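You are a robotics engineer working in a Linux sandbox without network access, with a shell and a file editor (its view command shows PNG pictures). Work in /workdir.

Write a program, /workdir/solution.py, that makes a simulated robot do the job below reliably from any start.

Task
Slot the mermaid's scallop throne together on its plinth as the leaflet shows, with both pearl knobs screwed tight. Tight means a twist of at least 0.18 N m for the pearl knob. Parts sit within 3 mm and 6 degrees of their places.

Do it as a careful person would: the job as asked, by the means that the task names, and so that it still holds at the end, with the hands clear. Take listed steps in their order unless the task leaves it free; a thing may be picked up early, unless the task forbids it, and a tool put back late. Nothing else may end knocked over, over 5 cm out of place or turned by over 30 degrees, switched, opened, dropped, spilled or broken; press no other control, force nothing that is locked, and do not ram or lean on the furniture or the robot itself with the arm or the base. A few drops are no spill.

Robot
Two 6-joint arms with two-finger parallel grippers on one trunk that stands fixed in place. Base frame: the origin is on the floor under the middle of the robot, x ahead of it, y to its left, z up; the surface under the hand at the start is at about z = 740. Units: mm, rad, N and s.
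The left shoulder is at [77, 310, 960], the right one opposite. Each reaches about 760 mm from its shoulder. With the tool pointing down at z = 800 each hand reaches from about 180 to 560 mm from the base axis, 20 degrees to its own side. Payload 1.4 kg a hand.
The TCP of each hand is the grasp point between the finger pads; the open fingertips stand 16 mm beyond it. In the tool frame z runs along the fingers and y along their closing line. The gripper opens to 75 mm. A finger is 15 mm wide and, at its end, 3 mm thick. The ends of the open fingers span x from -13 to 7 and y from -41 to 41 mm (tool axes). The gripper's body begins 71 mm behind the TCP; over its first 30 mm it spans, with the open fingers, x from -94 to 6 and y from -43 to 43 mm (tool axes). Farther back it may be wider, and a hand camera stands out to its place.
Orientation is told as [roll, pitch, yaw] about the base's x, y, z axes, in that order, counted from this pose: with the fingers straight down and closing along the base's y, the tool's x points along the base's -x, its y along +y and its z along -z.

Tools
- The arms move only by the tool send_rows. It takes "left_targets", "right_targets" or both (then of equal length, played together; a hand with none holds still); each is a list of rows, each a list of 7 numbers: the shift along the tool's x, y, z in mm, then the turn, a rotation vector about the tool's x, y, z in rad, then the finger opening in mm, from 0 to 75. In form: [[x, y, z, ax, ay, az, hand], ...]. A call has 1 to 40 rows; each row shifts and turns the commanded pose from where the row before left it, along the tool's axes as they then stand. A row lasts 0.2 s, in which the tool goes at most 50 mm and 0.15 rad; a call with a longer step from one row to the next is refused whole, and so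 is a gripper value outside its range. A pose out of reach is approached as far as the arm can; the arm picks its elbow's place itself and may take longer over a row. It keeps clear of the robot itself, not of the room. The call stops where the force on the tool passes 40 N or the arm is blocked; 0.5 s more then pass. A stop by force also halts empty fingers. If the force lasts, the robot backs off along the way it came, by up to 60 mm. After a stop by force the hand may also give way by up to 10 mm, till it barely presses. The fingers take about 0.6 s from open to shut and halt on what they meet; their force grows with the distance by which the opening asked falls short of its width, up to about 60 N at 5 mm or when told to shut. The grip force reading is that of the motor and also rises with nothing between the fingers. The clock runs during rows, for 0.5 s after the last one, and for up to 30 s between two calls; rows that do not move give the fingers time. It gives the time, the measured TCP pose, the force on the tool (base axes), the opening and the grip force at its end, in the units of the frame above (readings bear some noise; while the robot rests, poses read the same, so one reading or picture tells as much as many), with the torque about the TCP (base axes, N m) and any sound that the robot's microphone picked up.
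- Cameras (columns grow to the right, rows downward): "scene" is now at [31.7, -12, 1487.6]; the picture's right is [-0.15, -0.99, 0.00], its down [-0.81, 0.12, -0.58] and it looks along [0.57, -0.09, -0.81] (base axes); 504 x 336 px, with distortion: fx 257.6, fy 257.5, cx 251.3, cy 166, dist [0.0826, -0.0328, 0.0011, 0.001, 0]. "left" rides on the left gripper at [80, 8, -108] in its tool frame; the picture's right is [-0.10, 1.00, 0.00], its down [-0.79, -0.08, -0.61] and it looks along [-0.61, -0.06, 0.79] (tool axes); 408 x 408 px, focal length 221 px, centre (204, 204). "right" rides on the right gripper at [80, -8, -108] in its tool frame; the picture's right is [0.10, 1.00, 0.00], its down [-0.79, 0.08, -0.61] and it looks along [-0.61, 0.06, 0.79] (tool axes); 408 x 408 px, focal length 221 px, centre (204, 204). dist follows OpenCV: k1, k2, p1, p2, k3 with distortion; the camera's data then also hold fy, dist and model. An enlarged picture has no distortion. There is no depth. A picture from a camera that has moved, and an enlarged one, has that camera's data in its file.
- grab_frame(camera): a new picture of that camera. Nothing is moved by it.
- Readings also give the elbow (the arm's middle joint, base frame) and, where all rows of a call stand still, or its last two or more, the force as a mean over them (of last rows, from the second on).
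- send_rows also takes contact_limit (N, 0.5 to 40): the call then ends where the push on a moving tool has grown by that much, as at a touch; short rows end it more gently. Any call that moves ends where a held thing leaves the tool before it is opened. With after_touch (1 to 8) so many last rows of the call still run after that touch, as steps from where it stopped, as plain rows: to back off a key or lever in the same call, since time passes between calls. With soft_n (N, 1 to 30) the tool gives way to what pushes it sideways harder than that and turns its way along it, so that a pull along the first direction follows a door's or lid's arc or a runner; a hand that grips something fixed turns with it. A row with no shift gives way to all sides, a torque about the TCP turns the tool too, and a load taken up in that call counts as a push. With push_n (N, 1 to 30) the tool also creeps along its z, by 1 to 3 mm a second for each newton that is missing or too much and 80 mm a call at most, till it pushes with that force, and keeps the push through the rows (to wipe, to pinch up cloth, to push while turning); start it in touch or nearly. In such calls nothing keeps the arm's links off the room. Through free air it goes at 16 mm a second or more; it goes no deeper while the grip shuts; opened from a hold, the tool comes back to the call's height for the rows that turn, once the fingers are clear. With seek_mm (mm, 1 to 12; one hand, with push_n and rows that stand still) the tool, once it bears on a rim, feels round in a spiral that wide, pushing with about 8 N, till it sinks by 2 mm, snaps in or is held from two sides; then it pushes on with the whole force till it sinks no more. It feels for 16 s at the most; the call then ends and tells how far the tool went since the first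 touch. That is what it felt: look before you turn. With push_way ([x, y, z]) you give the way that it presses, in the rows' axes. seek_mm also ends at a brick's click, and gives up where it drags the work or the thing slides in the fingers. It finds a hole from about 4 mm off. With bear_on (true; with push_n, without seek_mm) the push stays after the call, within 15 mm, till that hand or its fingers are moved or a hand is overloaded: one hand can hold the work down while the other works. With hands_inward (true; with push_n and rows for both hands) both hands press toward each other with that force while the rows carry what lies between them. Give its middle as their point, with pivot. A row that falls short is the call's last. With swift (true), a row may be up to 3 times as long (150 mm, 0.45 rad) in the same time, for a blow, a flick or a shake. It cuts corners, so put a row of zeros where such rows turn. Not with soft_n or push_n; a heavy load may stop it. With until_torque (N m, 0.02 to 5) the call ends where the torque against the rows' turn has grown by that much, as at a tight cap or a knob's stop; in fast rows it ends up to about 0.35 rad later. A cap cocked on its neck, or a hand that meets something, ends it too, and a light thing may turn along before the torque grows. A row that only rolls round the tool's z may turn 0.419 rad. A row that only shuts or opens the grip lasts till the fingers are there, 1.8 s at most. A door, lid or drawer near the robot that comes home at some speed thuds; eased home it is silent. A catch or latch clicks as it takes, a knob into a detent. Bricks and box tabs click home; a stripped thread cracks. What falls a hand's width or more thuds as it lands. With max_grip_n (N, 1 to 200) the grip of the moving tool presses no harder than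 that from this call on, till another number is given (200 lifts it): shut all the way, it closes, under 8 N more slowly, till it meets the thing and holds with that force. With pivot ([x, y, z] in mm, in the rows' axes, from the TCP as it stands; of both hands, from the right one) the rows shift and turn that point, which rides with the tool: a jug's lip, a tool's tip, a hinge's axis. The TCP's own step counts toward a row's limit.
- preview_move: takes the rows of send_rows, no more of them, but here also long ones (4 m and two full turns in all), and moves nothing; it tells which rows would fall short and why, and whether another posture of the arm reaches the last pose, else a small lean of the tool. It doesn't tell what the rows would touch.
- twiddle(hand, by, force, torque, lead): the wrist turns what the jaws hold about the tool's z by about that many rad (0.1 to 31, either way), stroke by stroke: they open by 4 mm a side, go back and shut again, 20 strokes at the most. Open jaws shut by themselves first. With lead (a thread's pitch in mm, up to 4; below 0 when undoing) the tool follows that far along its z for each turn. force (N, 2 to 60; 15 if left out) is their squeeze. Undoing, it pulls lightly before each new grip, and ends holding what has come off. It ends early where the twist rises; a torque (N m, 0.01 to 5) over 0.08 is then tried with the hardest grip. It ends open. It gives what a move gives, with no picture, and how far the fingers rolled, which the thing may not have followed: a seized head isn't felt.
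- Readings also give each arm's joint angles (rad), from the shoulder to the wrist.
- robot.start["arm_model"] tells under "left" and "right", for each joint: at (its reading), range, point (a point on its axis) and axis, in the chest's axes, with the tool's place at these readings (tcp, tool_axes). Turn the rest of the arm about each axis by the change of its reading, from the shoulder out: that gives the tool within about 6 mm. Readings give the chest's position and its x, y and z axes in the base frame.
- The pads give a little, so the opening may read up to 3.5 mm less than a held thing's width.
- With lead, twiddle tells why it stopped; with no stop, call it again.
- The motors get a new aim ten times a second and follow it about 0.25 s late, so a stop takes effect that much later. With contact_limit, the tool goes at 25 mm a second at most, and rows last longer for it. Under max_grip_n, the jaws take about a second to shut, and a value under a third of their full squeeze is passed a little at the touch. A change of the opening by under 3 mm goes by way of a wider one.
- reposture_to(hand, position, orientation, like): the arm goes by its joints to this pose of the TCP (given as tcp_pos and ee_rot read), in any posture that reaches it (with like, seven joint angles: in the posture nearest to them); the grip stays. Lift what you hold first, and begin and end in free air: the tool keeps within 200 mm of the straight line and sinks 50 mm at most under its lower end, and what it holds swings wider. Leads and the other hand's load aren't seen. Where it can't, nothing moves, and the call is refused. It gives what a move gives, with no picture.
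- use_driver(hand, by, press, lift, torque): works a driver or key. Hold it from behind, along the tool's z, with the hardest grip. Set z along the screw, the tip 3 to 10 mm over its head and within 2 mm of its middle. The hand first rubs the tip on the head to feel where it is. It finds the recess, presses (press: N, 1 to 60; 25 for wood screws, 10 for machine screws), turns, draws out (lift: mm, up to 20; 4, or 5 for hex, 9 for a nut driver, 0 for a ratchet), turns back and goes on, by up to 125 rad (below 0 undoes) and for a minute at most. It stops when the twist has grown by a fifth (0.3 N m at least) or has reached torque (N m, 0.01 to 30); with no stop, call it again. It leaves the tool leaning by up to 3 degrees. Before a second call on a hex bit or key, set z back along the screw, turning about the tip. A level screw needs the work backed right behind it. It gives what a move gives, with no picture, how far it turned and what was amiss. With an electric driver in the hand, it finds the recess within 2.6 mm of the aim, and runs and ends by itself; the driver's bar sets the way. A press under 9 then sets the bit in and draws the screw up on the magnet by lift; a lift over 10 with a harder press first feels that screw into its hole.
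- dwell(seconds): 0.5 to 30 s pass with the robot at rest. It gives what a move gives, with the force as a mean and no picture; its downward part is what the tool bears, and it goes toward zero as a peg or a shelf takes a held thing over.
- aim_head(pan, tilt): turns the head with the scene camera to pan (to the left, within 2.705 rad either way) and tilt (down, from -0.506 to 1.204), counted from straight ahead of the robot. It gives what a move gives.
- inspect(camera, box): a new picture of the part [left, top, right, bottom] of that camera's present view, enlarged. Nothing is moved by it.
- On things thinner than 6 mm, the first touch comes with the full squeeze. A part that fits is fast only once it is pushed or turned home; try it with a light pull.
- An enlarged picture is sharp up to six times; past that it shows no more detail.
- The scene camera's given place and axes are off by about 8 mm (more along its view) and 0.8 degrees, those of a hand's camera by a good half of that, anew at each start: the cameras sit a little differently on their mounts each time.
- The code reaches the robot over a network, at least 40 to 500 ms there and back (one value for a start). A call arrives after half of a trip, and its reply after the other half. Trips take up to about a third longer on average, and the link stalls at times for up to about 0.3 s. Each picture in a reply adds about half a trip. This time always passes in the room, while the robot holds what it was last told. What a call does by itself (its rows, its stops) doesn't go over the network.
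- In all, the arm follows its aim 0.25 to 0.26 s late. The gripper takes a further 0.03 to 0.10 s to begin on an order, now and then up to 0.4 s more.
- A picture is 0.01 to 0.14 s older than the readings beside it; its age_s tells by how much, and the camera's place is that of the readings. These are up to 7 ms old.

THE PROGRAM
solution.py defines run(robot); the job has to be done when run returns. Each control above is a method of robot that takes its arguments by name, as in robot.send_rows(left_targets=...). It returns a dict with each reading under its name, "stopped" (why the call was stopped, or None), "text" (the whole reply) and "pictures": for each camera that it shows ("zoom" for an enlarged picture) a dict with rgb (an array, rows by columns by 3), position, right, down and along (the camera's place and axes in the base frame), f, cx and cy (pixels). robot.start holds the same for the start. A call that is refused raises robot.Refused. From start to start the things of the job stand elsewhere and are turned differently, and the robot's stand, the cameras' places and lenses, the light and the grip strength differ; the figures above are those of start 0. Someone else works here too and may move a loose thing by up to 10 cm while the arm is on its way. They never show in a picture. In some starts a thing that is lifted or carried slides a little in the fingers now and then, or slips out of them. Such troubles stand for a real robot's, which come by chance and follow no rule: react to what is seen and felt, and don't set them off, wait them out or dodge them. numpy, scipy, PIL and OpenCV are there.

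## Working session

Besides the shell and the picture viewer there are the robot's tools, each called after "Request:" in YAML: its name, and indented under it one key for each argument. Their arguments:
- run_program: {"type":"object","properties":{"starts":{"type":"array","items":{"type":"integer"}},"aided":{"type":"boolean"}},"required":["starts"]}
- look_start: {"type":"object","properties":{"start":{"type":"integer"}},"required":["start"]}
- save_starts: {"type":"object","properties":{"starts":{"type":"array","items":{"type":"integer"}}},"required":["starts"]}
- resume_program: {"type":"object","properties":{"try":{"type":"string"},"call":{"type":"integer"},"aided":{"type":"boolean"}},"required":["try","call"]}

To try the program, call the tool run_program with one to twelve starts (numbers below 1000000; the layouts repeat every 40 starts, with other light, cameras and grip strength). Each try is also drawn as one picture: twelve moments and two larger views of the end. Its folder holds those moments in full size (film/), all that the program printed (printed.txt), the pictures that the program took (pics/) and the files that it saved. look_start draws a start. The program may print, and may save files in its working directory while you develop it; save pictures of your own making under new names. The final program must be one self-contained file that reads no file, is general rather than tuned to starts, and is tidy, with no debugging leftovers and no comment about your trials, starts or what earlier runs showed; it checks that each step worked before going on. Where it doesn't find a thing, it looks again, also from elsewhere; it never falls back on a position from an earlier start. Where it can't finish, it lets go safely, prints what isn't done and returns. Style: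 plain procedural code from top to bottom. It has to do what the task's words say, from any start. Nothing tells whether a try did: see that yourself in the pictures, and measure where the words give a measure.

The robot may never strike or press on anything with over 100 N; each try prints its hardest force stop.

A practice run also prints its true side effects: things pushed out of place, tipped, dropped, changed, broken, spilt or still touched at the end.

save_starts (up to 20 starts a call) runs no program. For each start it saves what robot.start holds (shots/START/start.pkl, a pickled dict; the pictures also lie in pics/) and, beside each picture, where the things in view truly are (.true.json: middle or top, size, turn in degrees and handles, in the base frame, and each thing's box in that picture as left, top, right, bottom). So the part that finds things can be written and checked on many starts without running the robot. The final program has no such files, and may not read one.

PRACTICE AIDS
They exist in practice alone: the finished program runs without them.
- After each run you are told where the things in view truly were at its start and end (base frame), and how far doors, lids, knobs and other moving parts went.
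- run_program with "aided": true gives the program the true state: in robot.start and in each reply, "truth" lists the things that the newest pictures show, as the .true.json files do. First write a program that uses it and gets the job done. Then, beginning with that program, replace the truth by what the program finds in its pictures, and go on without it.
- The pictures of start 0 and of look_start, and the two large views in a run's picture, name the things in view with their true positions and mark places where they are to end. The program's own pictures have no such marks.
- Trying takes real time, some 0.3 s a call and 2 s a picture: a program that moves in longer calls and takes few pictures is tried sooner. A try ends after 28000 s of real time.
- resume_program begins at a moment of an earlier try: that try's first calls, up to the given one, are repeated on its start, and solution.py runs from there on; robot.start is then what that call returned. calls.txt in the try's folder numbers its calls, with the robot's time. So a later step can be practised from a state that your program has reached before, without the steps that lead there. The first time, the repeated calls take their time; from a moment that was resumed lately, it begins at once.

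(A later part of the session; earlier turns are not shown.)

View /workdir/v/a.png

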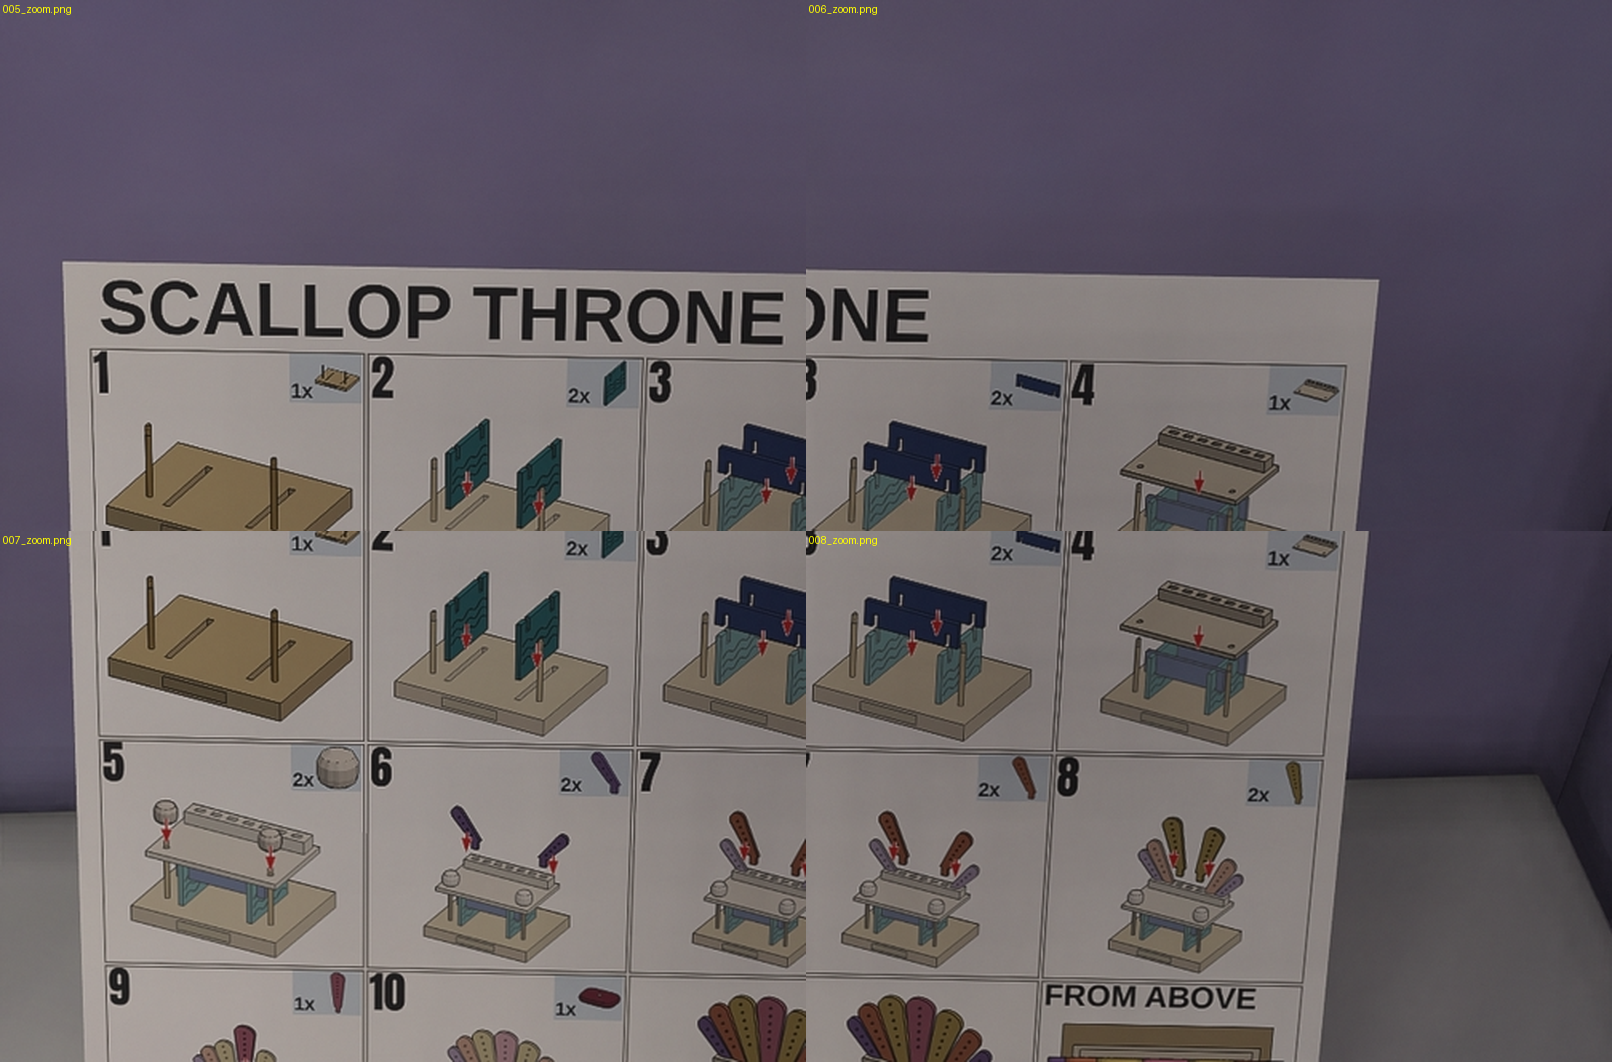

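View /workdir/v/b.png

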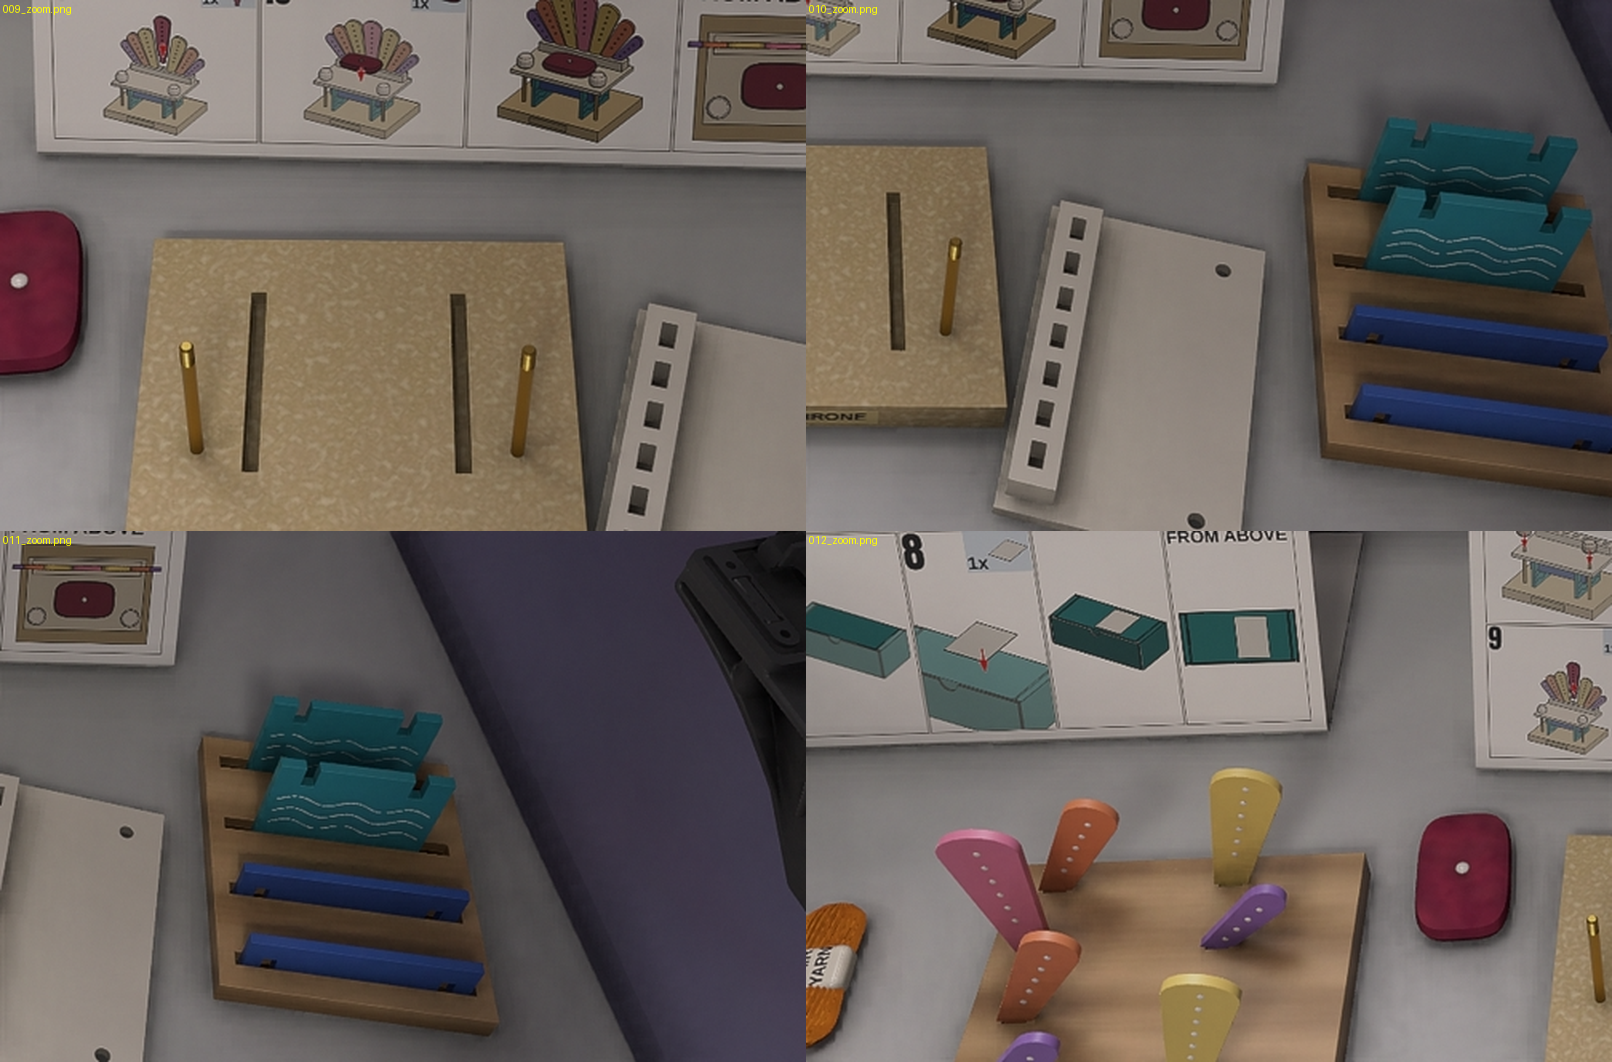

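```bash
cd /workdir; python3 - <<'EOF'
import json,pickle,numpy as np
for s in range(20):
    T={}
    seen=set()
    for c in ('scene','right','left'):
        for t in json.load(open(f'shots/{s}/pics/000_{c}.true.json'))['things']:
            k=(t['name'],tuple(t['centre']))
            if k in seen: continue
            seen.add(k); T.setdefault(t['name'],[]).append(t)
    d=pickle.load(open(f'shots/{s}/start.pkl','rb'))
    print(s, 'L',d['left_tcp_pos'],'R',d['right_tcp_pos'],d['head pan, tilt'], d['chest position'])
    print('   ',' | '.join(n.split()[0][:3]+n.split()[-1][:3]+' '+' '.join('(%d,%d,%d;%d)'%(*t['centre'],t['yaw']) for t in v) for n,v in T.items()))
EOF
python3 - <<'EOF'
import pickle
from PIL import Image
M=Image.new('RGB',(504*4,336*5))
for s in range(20):
    d=pickle.load(open(f'/workdir/shots/{s}/start.pkl','rb'))
    M.paste(Image.fromarray(d['pictures']['scene']['rgb']),((s%4)*504,(s//4)*336))
M.save('/workdir/v/a.png')
EOF
```

```text
0 L [268.5, 459.1, 991.9] R [314.8, -111.7, 992.3] [-0.154, 0.953] [-0.0, 0.1, 959.9]
    thrpli (508,-123,789;-102) | teapan (441,-441,783;-110) (480,-456,783;-110) | blurai (362,-412,763;-110) (401,-427,763;-110) | thrsea (426,-270,751;-26) | pinrib (580,255,808;-99) | yelrib (603,131,803;-99) (479,151,803;-99) | orarib (535,240,792;-99) (618,227,792;-99) | purrib (562,138,780;-99) (494,250,780;-99) | redcus (592,18,749;-7) | peakno (422,21,752;107) (319,-160,752;179)
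1 L [249.7, 479.7, 1013.6] R [261.7, -80.7, 992.1] [-0.154, 1.054] [0.0, 0.1, 960.1]
    thrpli (476,-107,789;-104) | teapan (445,-404,783;-89) (487,-403,783;-89) | blurai (361,-406,763;-89) (403,-405,763;-89) | thrsea (436,-265,751;-9) | pinrib (545,290,808;-99) | yelrib (568,167,803;-99) (443,187,803;-99) | orarib (500,275,792;-99) (583,262,792;-99) | purrib (526,173,780;-99) (459,285,780;-99) | redcus (556,55,749;-13) | peakno (328,-7,752;26) (400,29,752;-121)
2 L [271.2, 451.1, 991.1] R [284.5, -175.2, 992.3] [-0.272, 0.995] [0.0, -0.1, 960.0]
    thrpli (522,-169,789;-95) | teapan (471,-482,783;-110) (510,-496,783;-110) | blurai (392,-452,763;-110) (431,-467,763;-110) | thrsea (506,-336,751;-9) | pinrib (615,219,808;-99) | yelrib (638,96,803;-99) (514,116,803;-99) | orarib (571,205,792;-99) (654,191,792;-99) | purrib (597,102,780;-99) (530,214,780;-99) | redcus (626,-17,749;-9) | peakno (411,75,752;99) (428,-35,752;153)
3 L [345.5, 234.7, 991.5] R [260.2, -85.0, 991.9] [-0.234, 1.075] [0.0, 0.0, 960.2]
    thrpli (395,-82,789;-99) | teapan (395,-403,783;-91) (437,-403,783;-91) | blurai (311,-402,763;-91) (353,-403,763;-91) | thrsea (368,-256,751;-5) | pinrib (486,282,808;-105) | yelrib (496,157,803;-105) (374,190,803;-105) | orarib (440,272,792;-105) (521,250,792;-105) | purrib (455,167,780;-105) (400,286,780;-105) | redcus (486,53,749;-7) | peakno (221,-136,752;135) (576,116,752;-105)
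4 L [258.9, 469.9, 991.1] R [264.6, -458.8, 990.5] [-0.265, 1.021] [0.1, 0.0, 960.2]
    thrpli (507,-135,789;-85) | teapan (455,-442,783;-88) (497,-441,783;-88) | blurai (372,-444,763;-88) (414,-443,763;-88) | thrsea (471,-300,751;-9) | pinrib (580,255,808;-99) | yelrib (603,132,803;-99) (479,151,803;-99) | orarib (535,240,792;-99) (618,227,792;-99) | purrib (561,138,780;-99) (494,250,780;-99) | redcus (592,18,749;-7) | peakno (423,18,752;40) (459,50,752;-110)
5 L [261.2, 464.4, 991.0] R [302.2, -146.1, 992.0] [-0.255, 1.025] [0.1, -0.1, 960.0]
    thrpli (504,-140,789;-107) | teapan (428,-449,783;-116) (466,-468,783;-116) | blurai (353,-412,763;-116) (391,-430,763;-116) | thrsea (471,-300,751;-9) | pinrib (580,255,808;-99) | yelrib (603,131,803;-99) (479,151,803;-99) | orarib (535,240,792;-99) (618,227,792;-99) | purrib (562,138,780;-99) (494,250,780;-99) | redcus (592,18,749;-7) | peakno (437,20,752;153) (356,-2,752;-55)
6 L [261.5, 463.3, 991.1] R [249.2, -109.1, 1019.9] [-0.229, 0.932] [-0.0, 0.1, 960.1]
    thrpli (431,-124,789;-114) | teapan (377,-450,783;-103) (418,-459,783;-103) | blurai (296,-430,763;-103) (337,-440,763;-103) | thrsea (400,-300,751;-9) | pinrib (509,255,808;-99) | yelrib (532,131,803;-99) (408,151,803;-99) | orarib (464,240,792;-99) (547,227,792;-99) | purrib (491,138,780;-99) (424,250,780;-99) | redcus (521,18,749;-7) | peakno (327,84,752;168) (280,-42,752;30)
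7 L [243.5, 485.6, 991.3] R [278.3, -441.3, 990.0] [-0.175, 1.086] [0.2, -0.0, 960.0]
    thrpli (455,-92,789;-107) | teapan (392,-417,783;-108) (432,-430,783;-108) | blurai (313,-391,763;-108) (352,-404,763;-108) | thrsea (435,-265,751;-9) | pinrib (545,290,808;-99) | yelrib (568,167,803;-99) (443,187,803;-99) | orarib (500,275,792;-99) (583,262,792;-99) | purrib (526,173,780;-99) (459,285,780;-99) | redcus (557,53,749;-7) | peakno (343,6,752;161) (372,130,752;-26)
8 L [298.1, 406.5, 990.3] R [324.1, -225.1, 1015.0] [-0.414, 0.988] [0.0, 0.1, 959.8]
    thrpli (469,-224,789;-84) | teapan (415,-534,783;-98) (457,-540,783;-98) | blurai (332,-522,763;-98) (373,-528,763;-98) | thrsea (432,-393,751;-8) | pinrib (564,134,808;-117) | yelrib (549,10,803;-117) (436,67,803;-117) | orarib (517,134,792;-117) (592,96,792;-117) | purrib (511,29,780;-117) (481,156,780;-117) | redcus (557,-88,749;-7) | peakno (360,-115,752;-145) (310,-324,752;-30)
9 L [249.0, 481.0, 1018.1] R [314.9, -112.9, 992.5] [-0.188, 1.061] [0.1, 0.0, 960.1]
    thrpli (474,-89,789;-99) | teapan (515,-430,783;-110) (554,-444,783;-110) | blurai (435,-402,763;-110) (475,-416,763;-110) | thrsea (419,-267,751;-13) | pinrib (545,290,808;-99) | yelrib (568,167,803;-99) (443,187,803;-99) | orarib (500,275,792;-99) (583,262,792;-99) | purrib (526,173,780;-99) (459,285,780;-99) | redcus (519,64,749;-43) | peakno (311,-175,752;-153) (312,43,752;81)
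10 L [302.9, 138.8, 992.5] R [274.9, -440.8, 989.2] [-0.093, 1.082] [0.0, -0.1, 960.0]
    thrpli (396,-95,789;-89) | teapan (451,-421,783;-109) (490,-435,783;-109) | blurai (371,-394,763;-109) (411,-408,763;-109) | thrsea (358,-261,751;1) | pinrib (474,290,808;-99) | yelrib (497,167,803;-99) (373,187,803;-99) | orarib (429,275,792;-99) | purrib (455,173,780;-99) (388,285,780;-99) | redcus (486,53,749;-7) | peakno (251,0,752;-21) (305,75,752;-144) | panrac (431,-414,748;-109)
11 L [247.4, 477.5, 1029.9] R [310.7, -125.5, 992.2] [-0.332, 1.035] [-0.0, -0.2, 959.9]
    thrpli (474,-89,789;-99) | teapan (452,-418,783;-101) (493,-426,783;-101) | blurai (369,-402,763;-101) (411,-410,763;-101) | thrsea (435,-265,751;-9) | pinrib (545,290,808;-99) | yelrib (568,167,803;-99) (443,187,803;-99) | orarib (500,275,792;-99) (583,262,792;-99) | purrib (526,173,780;-99) (459,285,780;-99) | redcus (571,54,749;2) | peakno (318,-166,752;-7) (347,50,752;-5)
12 L [249.1, 478.9, 990.1] R [271.2, -446.7, 990.1] [0.01, 1.119] [-0.1, 0.0, 960.1]
    thrpli (467,-82,789;-102) | teapan (501,-406,783;-99) (543,-412,783;-99) | blurai (418,-393,763;-99) (460,-400,763;-99) | thrsea (411,-229,751;-11) | pinrib (545,290,808;-99) | yelrib (568,167,803;-99) (443,187,803;-99) | orarib (500,275,792;-99) (583,262,792;-99) | purrib (526,173,780;-99) (459,285,780;-99) | redcus (565,60,749;-30) | peakno (314,43,752;-96) (304,-31,752;139)
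13 L [243.0, 486.8, 990.5] R [266.2, -63.5, 991.9] [-0.005, 1.0] [0.1, 0.2, 960.0]
    thrpli (460,-87,789;-103) | teapan (520,-436,783;-91) (562,-437,783;-91) | blurai (436,-435,763;-91) (478,-435,763;-91) | thrsea (429,-249,751;-23) | pinrib (545,290,808;-99) | yelrib (568,167,803;-99) (443,187,803;-99) | orarib (500,275,792;-99) (583,262,792;-99) | purrib (526,173,780;-99) (459,285,780;-99) | redcus (327,24,749;68) | peakno (411,79,752;-133) (339,148,752;155)
14 L [263.6, 462.6, 991.3] R [241.3, -126.2, 1033.6] [-0.086, 0.998] [-0.1, -0.1, 960.1]
    thrpli (512,-143,789;-101) | teapan (429,-452,783;-108) (469,-465,783;-108) | blurai (349,-426,763;-108) (389,-439,763;-108) | thrsea (471,-300,751;-9) | pinrib (580,255,808;-99) | yelrib (603,131,803;-99) (479,151,803;-99) | orarib (535,240,792;-99) (618,227,792;-99) | purrib (562,138,780;-99) (494,250,780;-99) | redcus (621,22,749;-19) | peakno (426,72,752;-110) (362,-27,752;-31)
15 L [259.1, 466.9, 990.5] R [263.5, -462.1, 989.5] [-0.391, 0.813] [-0.0, -0.0, 960.0]
    thrpli (480,-132,789;-101) | teapan (476,-451,783;-105) (516,-462,783;-105) | blurai (394,-430,763;-105) (435,-440,763;-105) | thrsea (474,-294,751;-4) | pinrib (590,247,808;-103) | yelrib (603,123,803;-103) (481,152,803;-103) | orarib (544,236,792;-103) (626,216,792;-103) | purrib (562,132,780;-103) (504,249,780;-103) | redcus (592,18,749;-7) | peakno (381,-18,752;11) (447,46,752;-155)
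16 L [239.4, 482.0, 1032.2] R [278.4, -438.0, 990.4] [0.038, 1.201] [0.0, -0.0, 959.9]
    thrpli (388,-87,789;-101) | teapan (334,-391,783;-95) (376,-395,783;-95) | blurai (251,-383,763;-95) (293,-387,763;-95) | thrsea (333,-238,751;-18) | pinrib (474,290,808;-99) | yelrib (497,167,803;-99) (373,187,803;-99) | orarib (429,275,792;-99) (512,262,792;-99) | purrib (455,173,780;-99) (388,285,780;-99) | redcus (448,70,749;-38) | peakno (298,122,752;5) (276,41,752;150)
17 L [302.5, 145.0, 992.1] R [259.8, -84.1, 992.5] [0.012, 1.161] [-0.3, -0.1, 959.9]
    thrpli (367,-53,789;-99) | teapan (391,-393,783;-114) (430,-410,783;-114) | blurai (314,-359,763;-114) (353,-376,763;-114) | thrsea (279,-213,751;-3) | pinrib (439,325,808;-99) | yelrib (462,202,803;-99) (337,222,803;-99) | orarib (394,311,792;-99) (477,298,792;-99) | purrib (420,209,780;-99) (353,321,780;-99) | redcus (451,89,749;-7) | peakno (236,56,752;37) (193,-111,752;-22)
18 L [290.9, 417.9, 990.2] R [305.7, -250.0, 992.1] [-0.492, 0.955] [-0.1, -0.1, 959.9]
    thrpli (432,-196,789;-95) | teapan (445,-528,783;-106) (485,-540,783;-106) | blurai (364,-506,763;-106) (405,-517,763;-106) | thrsea (369,-348,751;-6) | pinrib (509,184,808;-99) | yelrib (532,61,803;-99) (408,80,803;-99) | orarib (464,169,792;-99) (547,156,792;-99) | purrib (491,67,780;-99) (423,179,780;-99) | redcus (521,-53,749;-7) | peakno (307,-34,752;76) (262,-262,752;15)
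19 L [255.9, 471.1, 990.8] R [265.6, -456.5, 1020.8] [-0.374, 0.946] [-0.1, -0.2, 960.0]
    thrpli (502,-134,789;-113) | teapan (493,-452,783;-97) (535,-457,783;-97) | blurai (410,-442,763;-97) (451,-447,763;-97) | thrsea (464,-299,751;-24) | pinrib (580,255,808;-99) | yelrib (603,131,803;-99) (479,151,803;-99) | orarib (535,240,792;-99) (618,227,792;-99) | purrib (562,138,780;-99) (494,250,780;-99) | redcus (592,18,749;-7) | peakno (386,17,752;124) (380,93,752;44)
```

View /workdir/v/a.png

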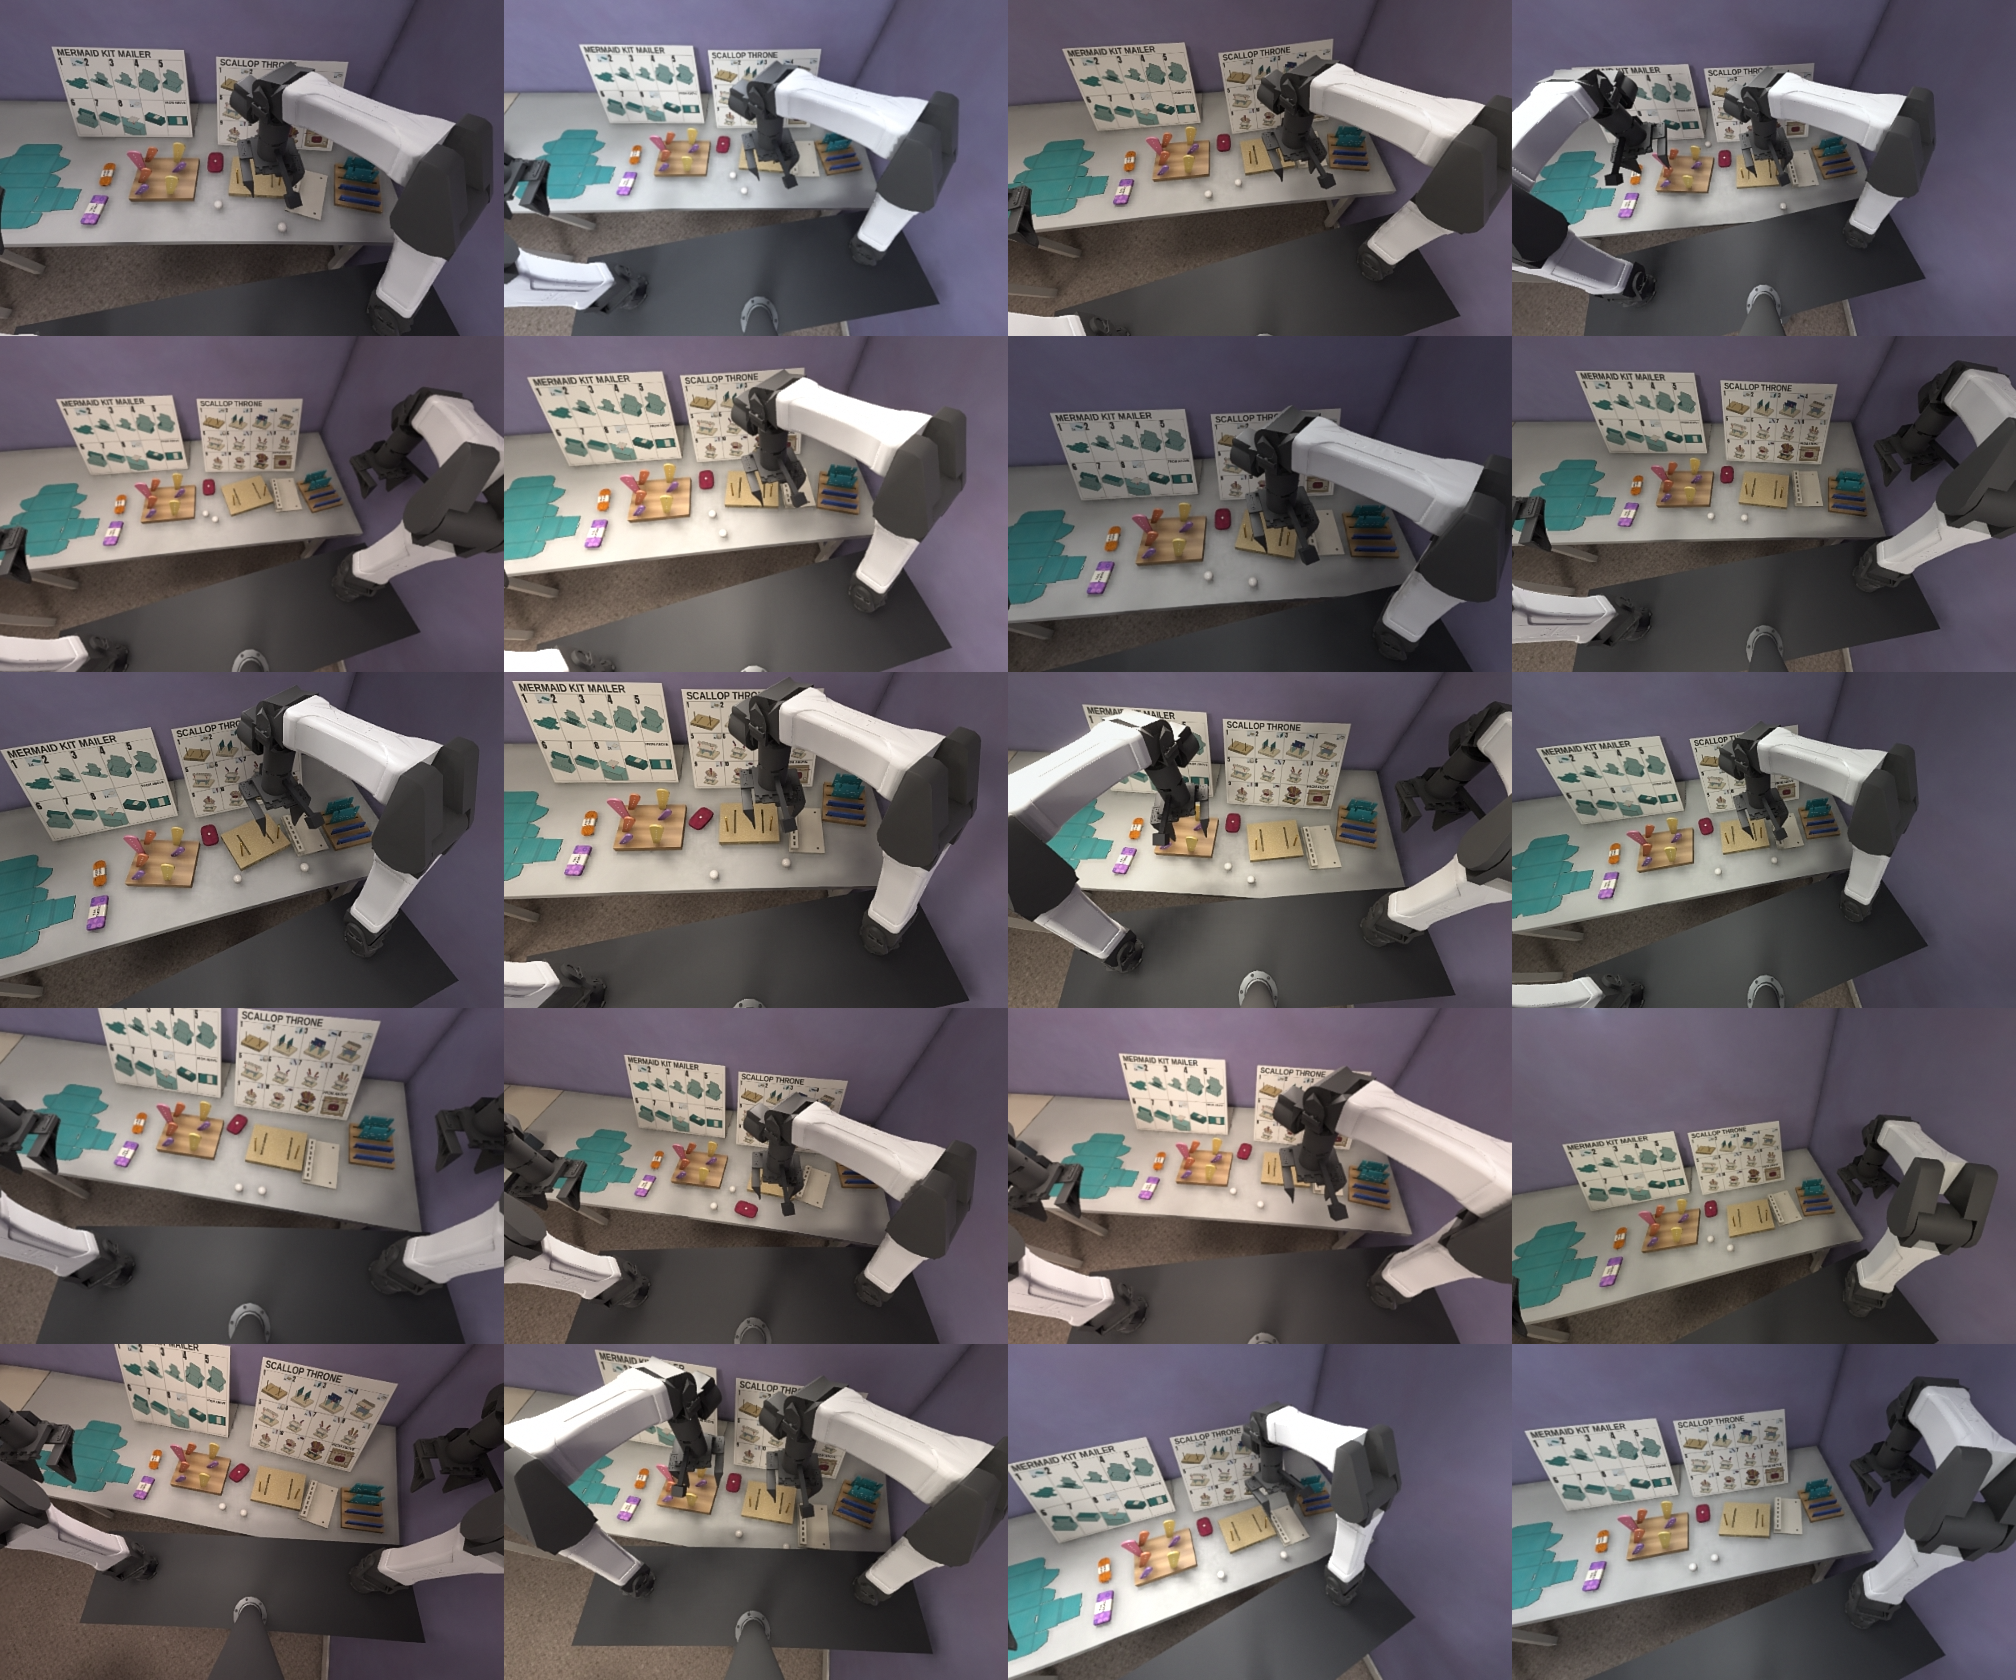

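```bash
cd /workdir; python3 - <<'EOF'
import pickle,numpy as np
from scipy.spatial.transform import Rotation as Ro
np.set_printoptions(precision=2,suppress=True,linewidth=200)
for s in (0,1,3,8):
  d=pickle.load(open(f'shots/{s}/start.pkl','rb'))
  for h in ('left','right'):
    m=d['arm_model'][h]
    at=np.array(m['at']);P=np.array(m['point']);A=np.array(m['axis'])
    # move to zero config (q5=pi/2)
    q=np.array([0,0,0,np.pi/2,0,np.pi/2,0])
    R=np.eye(3);t=np.zeros(3);out=[]
    for i in range(7):
        if i==2: continue
        p=R@P[i]+t;a=R@A[i];out.append((p,a))
        r=Ro.from_rotvec(a/np.linalg.norm(a)*(q[i]-at[i])).as_matrix()
        R=r@R;t=r@(t-p)+p
    print(s,h,*[f'{p}{a}' for p,a in out],'tcp',R@m['tcp']+t,(R@np.array(m['tool_axes'])).ravel())
EOF
python3 -c "import numpy,scipy,cv2,PIL;print(numpy.__version__,scipy.__version__,cv2.__version__,PIL.__version__)"; python3 -c "import matplotlib" ; which gcc g++
```

```text
0 left [ 60.  300.  -40.9][ 0.  0. -1.] [ 79.98 300.    -0.  ][0. 1. 0.] [ 80.01 299.97 263.97][ 0.  1. -0.] [324.97 299.99 324.  ][ 0.  1. -0.] [398.99 299.99 363.55][-0.  0.  1.] [434.28 300.   323.98][-1. -0.  0.] tcp [565.26 300.02 280.06] [ 0.01 -0.    1.    0.    1.    0.   -1.   -0.    0.01]
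0 right [  60.  -300.   -40.9][0. 0. 1.] [  80.   -300.01    0.  ][-0.  1.  0.] [  79.98 -299.96  263.97][-0.  1. -0.] [ 324.98 -300.02  324.02][-0.  1. -0.] [ 399.01 -300.    363.52][ 0.  0. -1.] [ 434.28 -300.04  324.04][ 1. -0.  0.] tcp [ 565.33 -299.97  280.  ] [-0.01  0.    1.   -0.    1.   -0.   -1.    0.   -0.01]
1 left [ 60.  300.  -40.9][ 0.  0. -1.] [ 79.98 300.02   0.  ][0. 1. 0.] [ 79.99 299.95 264.01][ 0.  1. -0.] [325.   299.95 323.97][0. 1. 0.] [398.93 299.96 363.49][ 0. -0.  1.] [434.21 299.95 324.01][-1.  0.  0.] tcp [565.27 299.93 279.95] [-0.  0.  1.  0.  1. -0. -1.  0. -0.]
1 right [  60.  -300.   -40.9][0. 0. 1.] [  79.97 -300.01    0.  ][-0.  1.  0.] [  80.   -300.01  264.  ][-0.  1. -0.] [ 325.04 -299.96  324.04][-0.  1. -0.] [ 399.03 -299.98  363.48][ 0.  0. -1.] [ 434.34 -299.94  324.  ][1. 0. 0.] tcp [ 565.33 -299.92  279.98] [-0.01 -0.    1.   -0.    1.    0.   -1.   -0.   -0.01]
3 left [ 60.  300.  -40.9][ 0.  0. -1.] [ 80.   299.97   0.  ][-0.  1.  0.] [ 79.95 300.01 264.03][-0.  1. -0.] [325.04 300.05 324.02][-0.  1. -0.] [399.05 300.   363.49][-0.  0.  1.] [434.38 300.06 324.02][-1. -0. -0.] tcp [565.37 300.02 280.02] [ 0.05 -0.    1.   -0.    1.   -0.   -1.   -0.    0.05]
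3 right [  60.  -300.   -40.9][0. 0. 1.] [  80.05 -299.97    0.  ][0. 1. 0.] [  80.05 -300.    264.03][ 0.  1. -0.] [ 325.06 -299.98  323.94][ 0.  1. -0.] [ 398.97 -300.    363.43][-0.  0. -1.] [ 434.26 -299.96  323.92][ 1. -0.  0.] tcp [ 565.28 -299.97  279.99] [-0.01 -0.    1.    0.    1.   -0.   -1.    0.   -0.01]
8 left [ 60.  300.  -40.9][ 0.  0. -1.] [ 80.03 299.99  -0.  ][0. 1. 0.] [ 79.97 299.99 263.97][0. 1. 0.] [325.03 299.95 324.03][ 0.  1. -0.] [399.06 300.   363.45][-0.  0.  1.] [434.33 299.98 324.03][-1. -0. -0.] tcp [565.35 299.96 280.04] [ 0. -0.  1.  0.  1.  0. -1.  0.  0.]
8 right [  60.  -300.   -40.9][0. 0. 1.] [  79.96 -299.96    0.  ][0. 1. 0.] [  79.99 -299.93  263.99][0. 1. 0.] [ 325.06 -299.99  324.  ][0. 1. 0.] [ 399.07 -300.02  363.47][-0.  0. -1.] [ 434.36 -300.01  323.93][ 1. -0. -0.] tcp [ 565.32 -300.01  279.9 ] [ 0.  0.  1.  0.  1. -0. -1.  0.  0.]
2.3.5 1.16.1 4.12.0 12.3.0Traceback (most recent call last):
  File "<string>", line 1, in <module>
    import matplotlib
ModuleNotFoundError: No module named 'matplotlib'
which: no gcc in (/usr/local/sbin:/usr/local/bin:/usr/sbin:/usr/bin:/sbin:/bin)
which: no g++ in (/usr/local/sbin:/usr/local/bin:/usr/sbin:/usr/bin:/sbin:/bin)
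```

```bash
cd /workdir; cat > kin.py <<'EOF'
import numpy as np
from scipy.spatial.transform import Rotation as Ro
def rx(a): c,s=np.cos(a),np.sin(a); return np.array([[1,0,0],[0,c,-s],[0,s,c]])
def ry(a): c,s=np.cos(a),np.sin(a); return np.array([[c,0,s],[0,1,0],[-s,0,c]])
def rz(a): c,s=np.cos(a),np.sin(a); return np.array([[c,-s,0],[s,c,0],[0,0,1]])
DOWN=np.diag([-1.,1,-1])
def T(R=np.eye(3),p=(0,0,0)):
    M=np.eye(4);M[:3,:3]=R;M[:3,3]=p;return M
def inv(M):
    return T(M[:3,:3].T,-M[:3,:3].T@M[:3,3])
SG={'right':1,'left':-1}
LO=np.array([-2.583,-1.536,0.035,-1.536,0.035,-2.059]);HI=np.array([3.019,2.059,3.054,1.536,3.107,2.059])
TOOL=T(np.array([[0,0,1],[0,1,0],[-1,0,0.]]),(166.3,0,-44))
def frames(h,q):
    s=SG[h]
    F=[T(rz(s*q[0]),(60,-300*s,960))]
    F.append(F[-1]@T(ry(q[1]),(20,0,0)))
    F.append(F[-1]@T(ry(q[2]-np.pi/2),(0,0,264)))
    F.append(F[-1]@T(ry(q[3]),(245,0,60)))
    F.append(F[-1]@T(rz(-s*(q[4]-np.pi/2)),(74,0,0)))
    F.append(F[-1]@T(rx(s*q[5])))
    F.append(F[-1]@TOOL)
    return F
def fk(h,q): return frames(h,q)[-1]
def ik(h,M):
    s=SG[h]
    W=M@inv(TOOL)
    d=W[:3,3]-(60,-300*s,960)
    a=np.arctan2(d[1],d[0])
    R=rz(-a)@W[:3,:3]
    ph=np.arctan2(-R[2,0],R[0,0]); b=np.arcsin(np.clip(R[1,0],-1,1))
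    X=(ry(ph)@rz(b)).T@R
    c=np.arctan2(X[2,1],X[1,1])
    r=np.hypot(d[0],d[1])-20-74*np.cos(ph); z=d[2]+74*np.sin(ph)
    L=np.hypot(r,z);L2=np.hypot(245,60)
    ce=np.clip((L*L-264**2-L2**2)/(2*264*L2),-1,1)
    e=np.arccos(ce)
    q2=np.arctan2(r,z)-np.arctan2(L2*np.sin(e),264+L2*np.cos(e))
    q3=e+np.arctan2(60,245)
    q4=ph-q2-q3+np.pi/2
    return np.array([s*a,q2,q3,q4,np.pi/2-s*b,s*c]),264+L2-L
def margin(h,M):
    q,sl=ik(h,M)
    return sl,min((q-LO).min(),(HI-q).min())
def pose(r,h):
    return T(Ro.from_euler('xyz',r[h+'_ee_rot']).as_matrix()@DOWN,r[h+'_tcp_pos'])
def joints(r,h):
    return np.delete(np.array(r[h+'_joint angles']),2)
EOF
python3 - <<'EOF'
import sys;sys.path.append('/workdir')
from kin import *
import pickle
np.set_printoptions(precision=3,suppress=True,linewidth=200)
for s in (0,1,3,8):
  d=pickle.load(open(f'shots/{s}/start.pkl','rb'))
  for h in ('left','right'):
    q=joints(d,h);M=pose(d,h)
    E=inv(M)@fk(h,q)
    print(E[:3,3],Ro.from_matrix(E[:3,:3]).as_rotvec(),ik(h,M)[0]-q)
    p=d['pictures'][h]
    C=T(np.c_[p['right'],p['down'],p['along']],p['position'])
    print('   cam',(inv(M)@C)[:3].ravel())
EOF
```

```text
[ 0.161 -0.185  0.102] [-0.001  0.001 -0.   ] [-0.001  0.001 -0.001  0.    -0.001 -0.001]
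   cam [  -0.098   -0.787   -0.609   79.924    0.995   -0.078   -0.058    8.525   -0.002   -0.611    0.791 -107.738]
[-0.185 -0.009 -0.185] [ 0.    -0.001 -0.002] [-0.    -0.     0.001 -0.    -0.001  0.002]
   cam [   0.099   -0.787   -0.609   78.99     0.995    0.078    0.061   -7.085   -0.      -0.612    0.791 -107.696]
[ 0.022 -0.018  0.382] [ 0.     0.002 -0.   ] [-0.    -0.001 -0.     0.    -0.001 -0.   ]
   cam [  -0.097   -0.787   -0.609   78.965    0.995   -0.076   -0.059    8.362    0.      -0.612    0.791 -107.738]
[-0.227  0.292 -0.362] [-0.001 -0.001  0.   ] [-0.    -0.     0.002 -0.    -0.    -0.   ]
   cam [   0.098   -0.787   -0.609   78.561    0.995    0.078    0.06    -8.184    0.      -0.612    0.791 -108.111]
[0.042 0.078 0.351] [-0.     0.001 -0.   ] [ 0.    -0.001 -0.    -0.    -0.     0.   ]
   cam [  -0.098   -0.787   -0.609   80.517    0.995   -0.077   -0.059    7.797   -0.001   -0.612    0.791 -108.013]
[-0.108  0.165 -0.142] [ 0.    -0.     0.001] [-0.    -0.001  0.001 -0.001 -0.    -0.001]
   cam [   0.096   -0.787   -0.609   80.174    0.995    0.076    0.059   -6.86    -0.      -0.612    0.791 -108.078]
[ 0.22  -0.088  0.234] [ 0.001  0.    -0.002] [ 0.001  0.    -0.001  0.     0.001 -0.001]
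   cam [  -0.097   -0.787   -0.609   79.577    0.995   -0.076   -0.06     6.841    0.001   -0.612    0.791 -107.894]
[-0.188  0.401 -0.128] [ 0.    -0.002 -0.   ] [-0.001  0.001  0.     0.001 -0.    -0.001]
   cam [   0.097   -0.787   -0.61    80.115    0.995    0.078    0.058   -8.346    0.001   -0.612    0.791 -107.701]
```

```bash
cd /workdir; cat > exp.py <<'EOF'
from kin import *
import pickle
np.set_printoptions(precision=2,suppress=True,linewidth=200)
S={}
LOG=[]
def init(robot):
    S['robot']=robot;S['r']=robot.start
    for h in ('left','right'):
        S[h]=pose(robot.start,h);S[h+'g']=robot.start[h+'_gripper_width'] if robot.start[h+'_gripper_width']<74 else 75
def rows_to(A,B,g,step=30,turn=0.12,n=None):
    w=Ro.from_matrix(A[:3,:3].T@B[:3,:3]).as_rotvec()
    n=n or int(max(1,np.ceil(np.linalg.norm(B[:3,3]-A[:3,3])/step),np.ceil(np.linalg.norm(w)/turn)))
    rows=[];P=A
    for i in range(1,n+1):
        Q=T(A[:3,:3]@Ro.from_rotvec(w*i/n).as_matrix(),A[:3,3]+(B[:3,3]-A[:3,3])*i/n)
        D=inv(P)@Q;P=Q
        rows.append([*map(float,D[:3,3]),*map(float,Ro.from_matrix(D[:3,:3]).as_rotvec()),float(g)])
    return rows
def err(h,M=None):
    M=S[h] if M is None else M
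    P=pose(S['r'],h)
    return np.r_[P[:3,3]-M[:3,3],np.degrees(Ro.from_matrix(P[:3,:3]@M[:3,:3].T).as_rotvec())]
def extra(r):
    return [l for l in r['text'].split('\n') if not l.startswith(('left_','right_','chest','head','time_s')) and 'joints allow' not in l]
def move(h,M,g=None,step=30,turn=0.12,n=None,quiet=False,**k):
    if g is not None: S[h+'g']=g
    rows=rows_to(S[h],M,S[h+'g'],step,turn,n)
    for i in range(0,len(rows),40):
        r=S['robot'].send_rows(**{h+'_targets':rows[i:i+40]},**k)
    S['r']=r;S[h]=M.copy()
    LOG.append(('move',h,M,{a:b for a,b in r.items() if a!='pictures'}))
    if not quiet: print(r['time_s'],h,M[:3,3],'err',err(h),'F',r[h+'_wrist_force'],r[h+'_gripper_width'],r['stopped'],extra(r))
    return r
def down(p,yaw=0,pitch=0,roll=0):
    return T(rz(np.radians(yaw))@ry(np.radians(pitch))@rx(np.radians(roll))@DOWN,p)
def snap(cam,box=None,tag=''):
    r=S['robot'].grab_frame(camera=cam) if box is None else S['robot'].inspect(camera=cam,box=[int(b) for b in box])
    LOG.append(('pic',cam,tag,r,{h:joints(S['r'],h) for h in SG},{h:pose(S['r'],h) for h in SG}))
    return r
def box_at(cam,p,half):
    h=cam
    C=pose(S['r'],h)@CAM[h]
    v=inv(C)@np.r_[p,1]
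    u=np.clip(204+221.2*v[:2]/v[2],half,408-half)
    return [u[0]-half,u[1]-half,u[0]+half,u[1]+half]
def _cam(s):
    R=np.array([[0.098*s,-0.787,-0.609],[0.995,0.0775*s,0.0595*s],[0,-0.612,0.791]])
    return T(Ro.from_matrix(R).as_matrix(),(79.7,-7.7*s,-107.9))
CAM={h:_cam(SG[h]) for h in SG}
def save(): pickle.dump(LOG,open('log.pkl','wb'))
def truth(r=None):
    D={}
    for t in (r or S['r'])['truth']: D.setdefault(t['name'],[]).append(t)
    return D
EOF
cat > solution.py <<'EOF'
import sys;sys.path.append('/workdir')
from exp import *
def run(robot):
    init(robot)
    print(type(robot.start['truth']), str(robot.start['truth'])[:300])
    h='right'
    move(h,down((420,-110,920),-12))
    for i in range(3): move(h,S[h])
    for d in (0.5,0.5,0.5,0.5,1,1,2,2,-0.5,-0.5,-1,-1,-2,-2,-2):
        move(h,T(p=(0,d,0))@S[h])
    for d in (0.5,0.5,0.5,0.5,1,1,2,2,-0.5,-0.5,-1,-1,-2,-2,-2):
        move(h,T(p=(d,0,0))@S[h])
    for d in (1,1,2,2,-1,-1,-2,-2,-2):
        move(h,T(p=(0,0,d))@S[h])
    r=snap(h);print(r.keys())
    r=snap(h,[104,54,304,254]);print(r.keys(),r['text'])
    move(h,down((490,-120,880),-12));snap(h);snap(h,[104,54,304,254])
    move(h,S[h],g=0);snap(h);snap(h,[154,154,254,254])
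    move(h,down((426,-270,860),-26),g=75);snap(h);snap(h,[104,54,304,254])
    move(h,down((426,-270,860),60));snap(h);snap(h,[104,54,304,254])
    move(h,down((400,-430,880),70));snap(h);snap(h,[104,54,304,254])
    move(h,down((400,-430,880),-20));snap(h);snap(h,[104,54,304,254])
    save()
EOF
```

```text
(no output)
```

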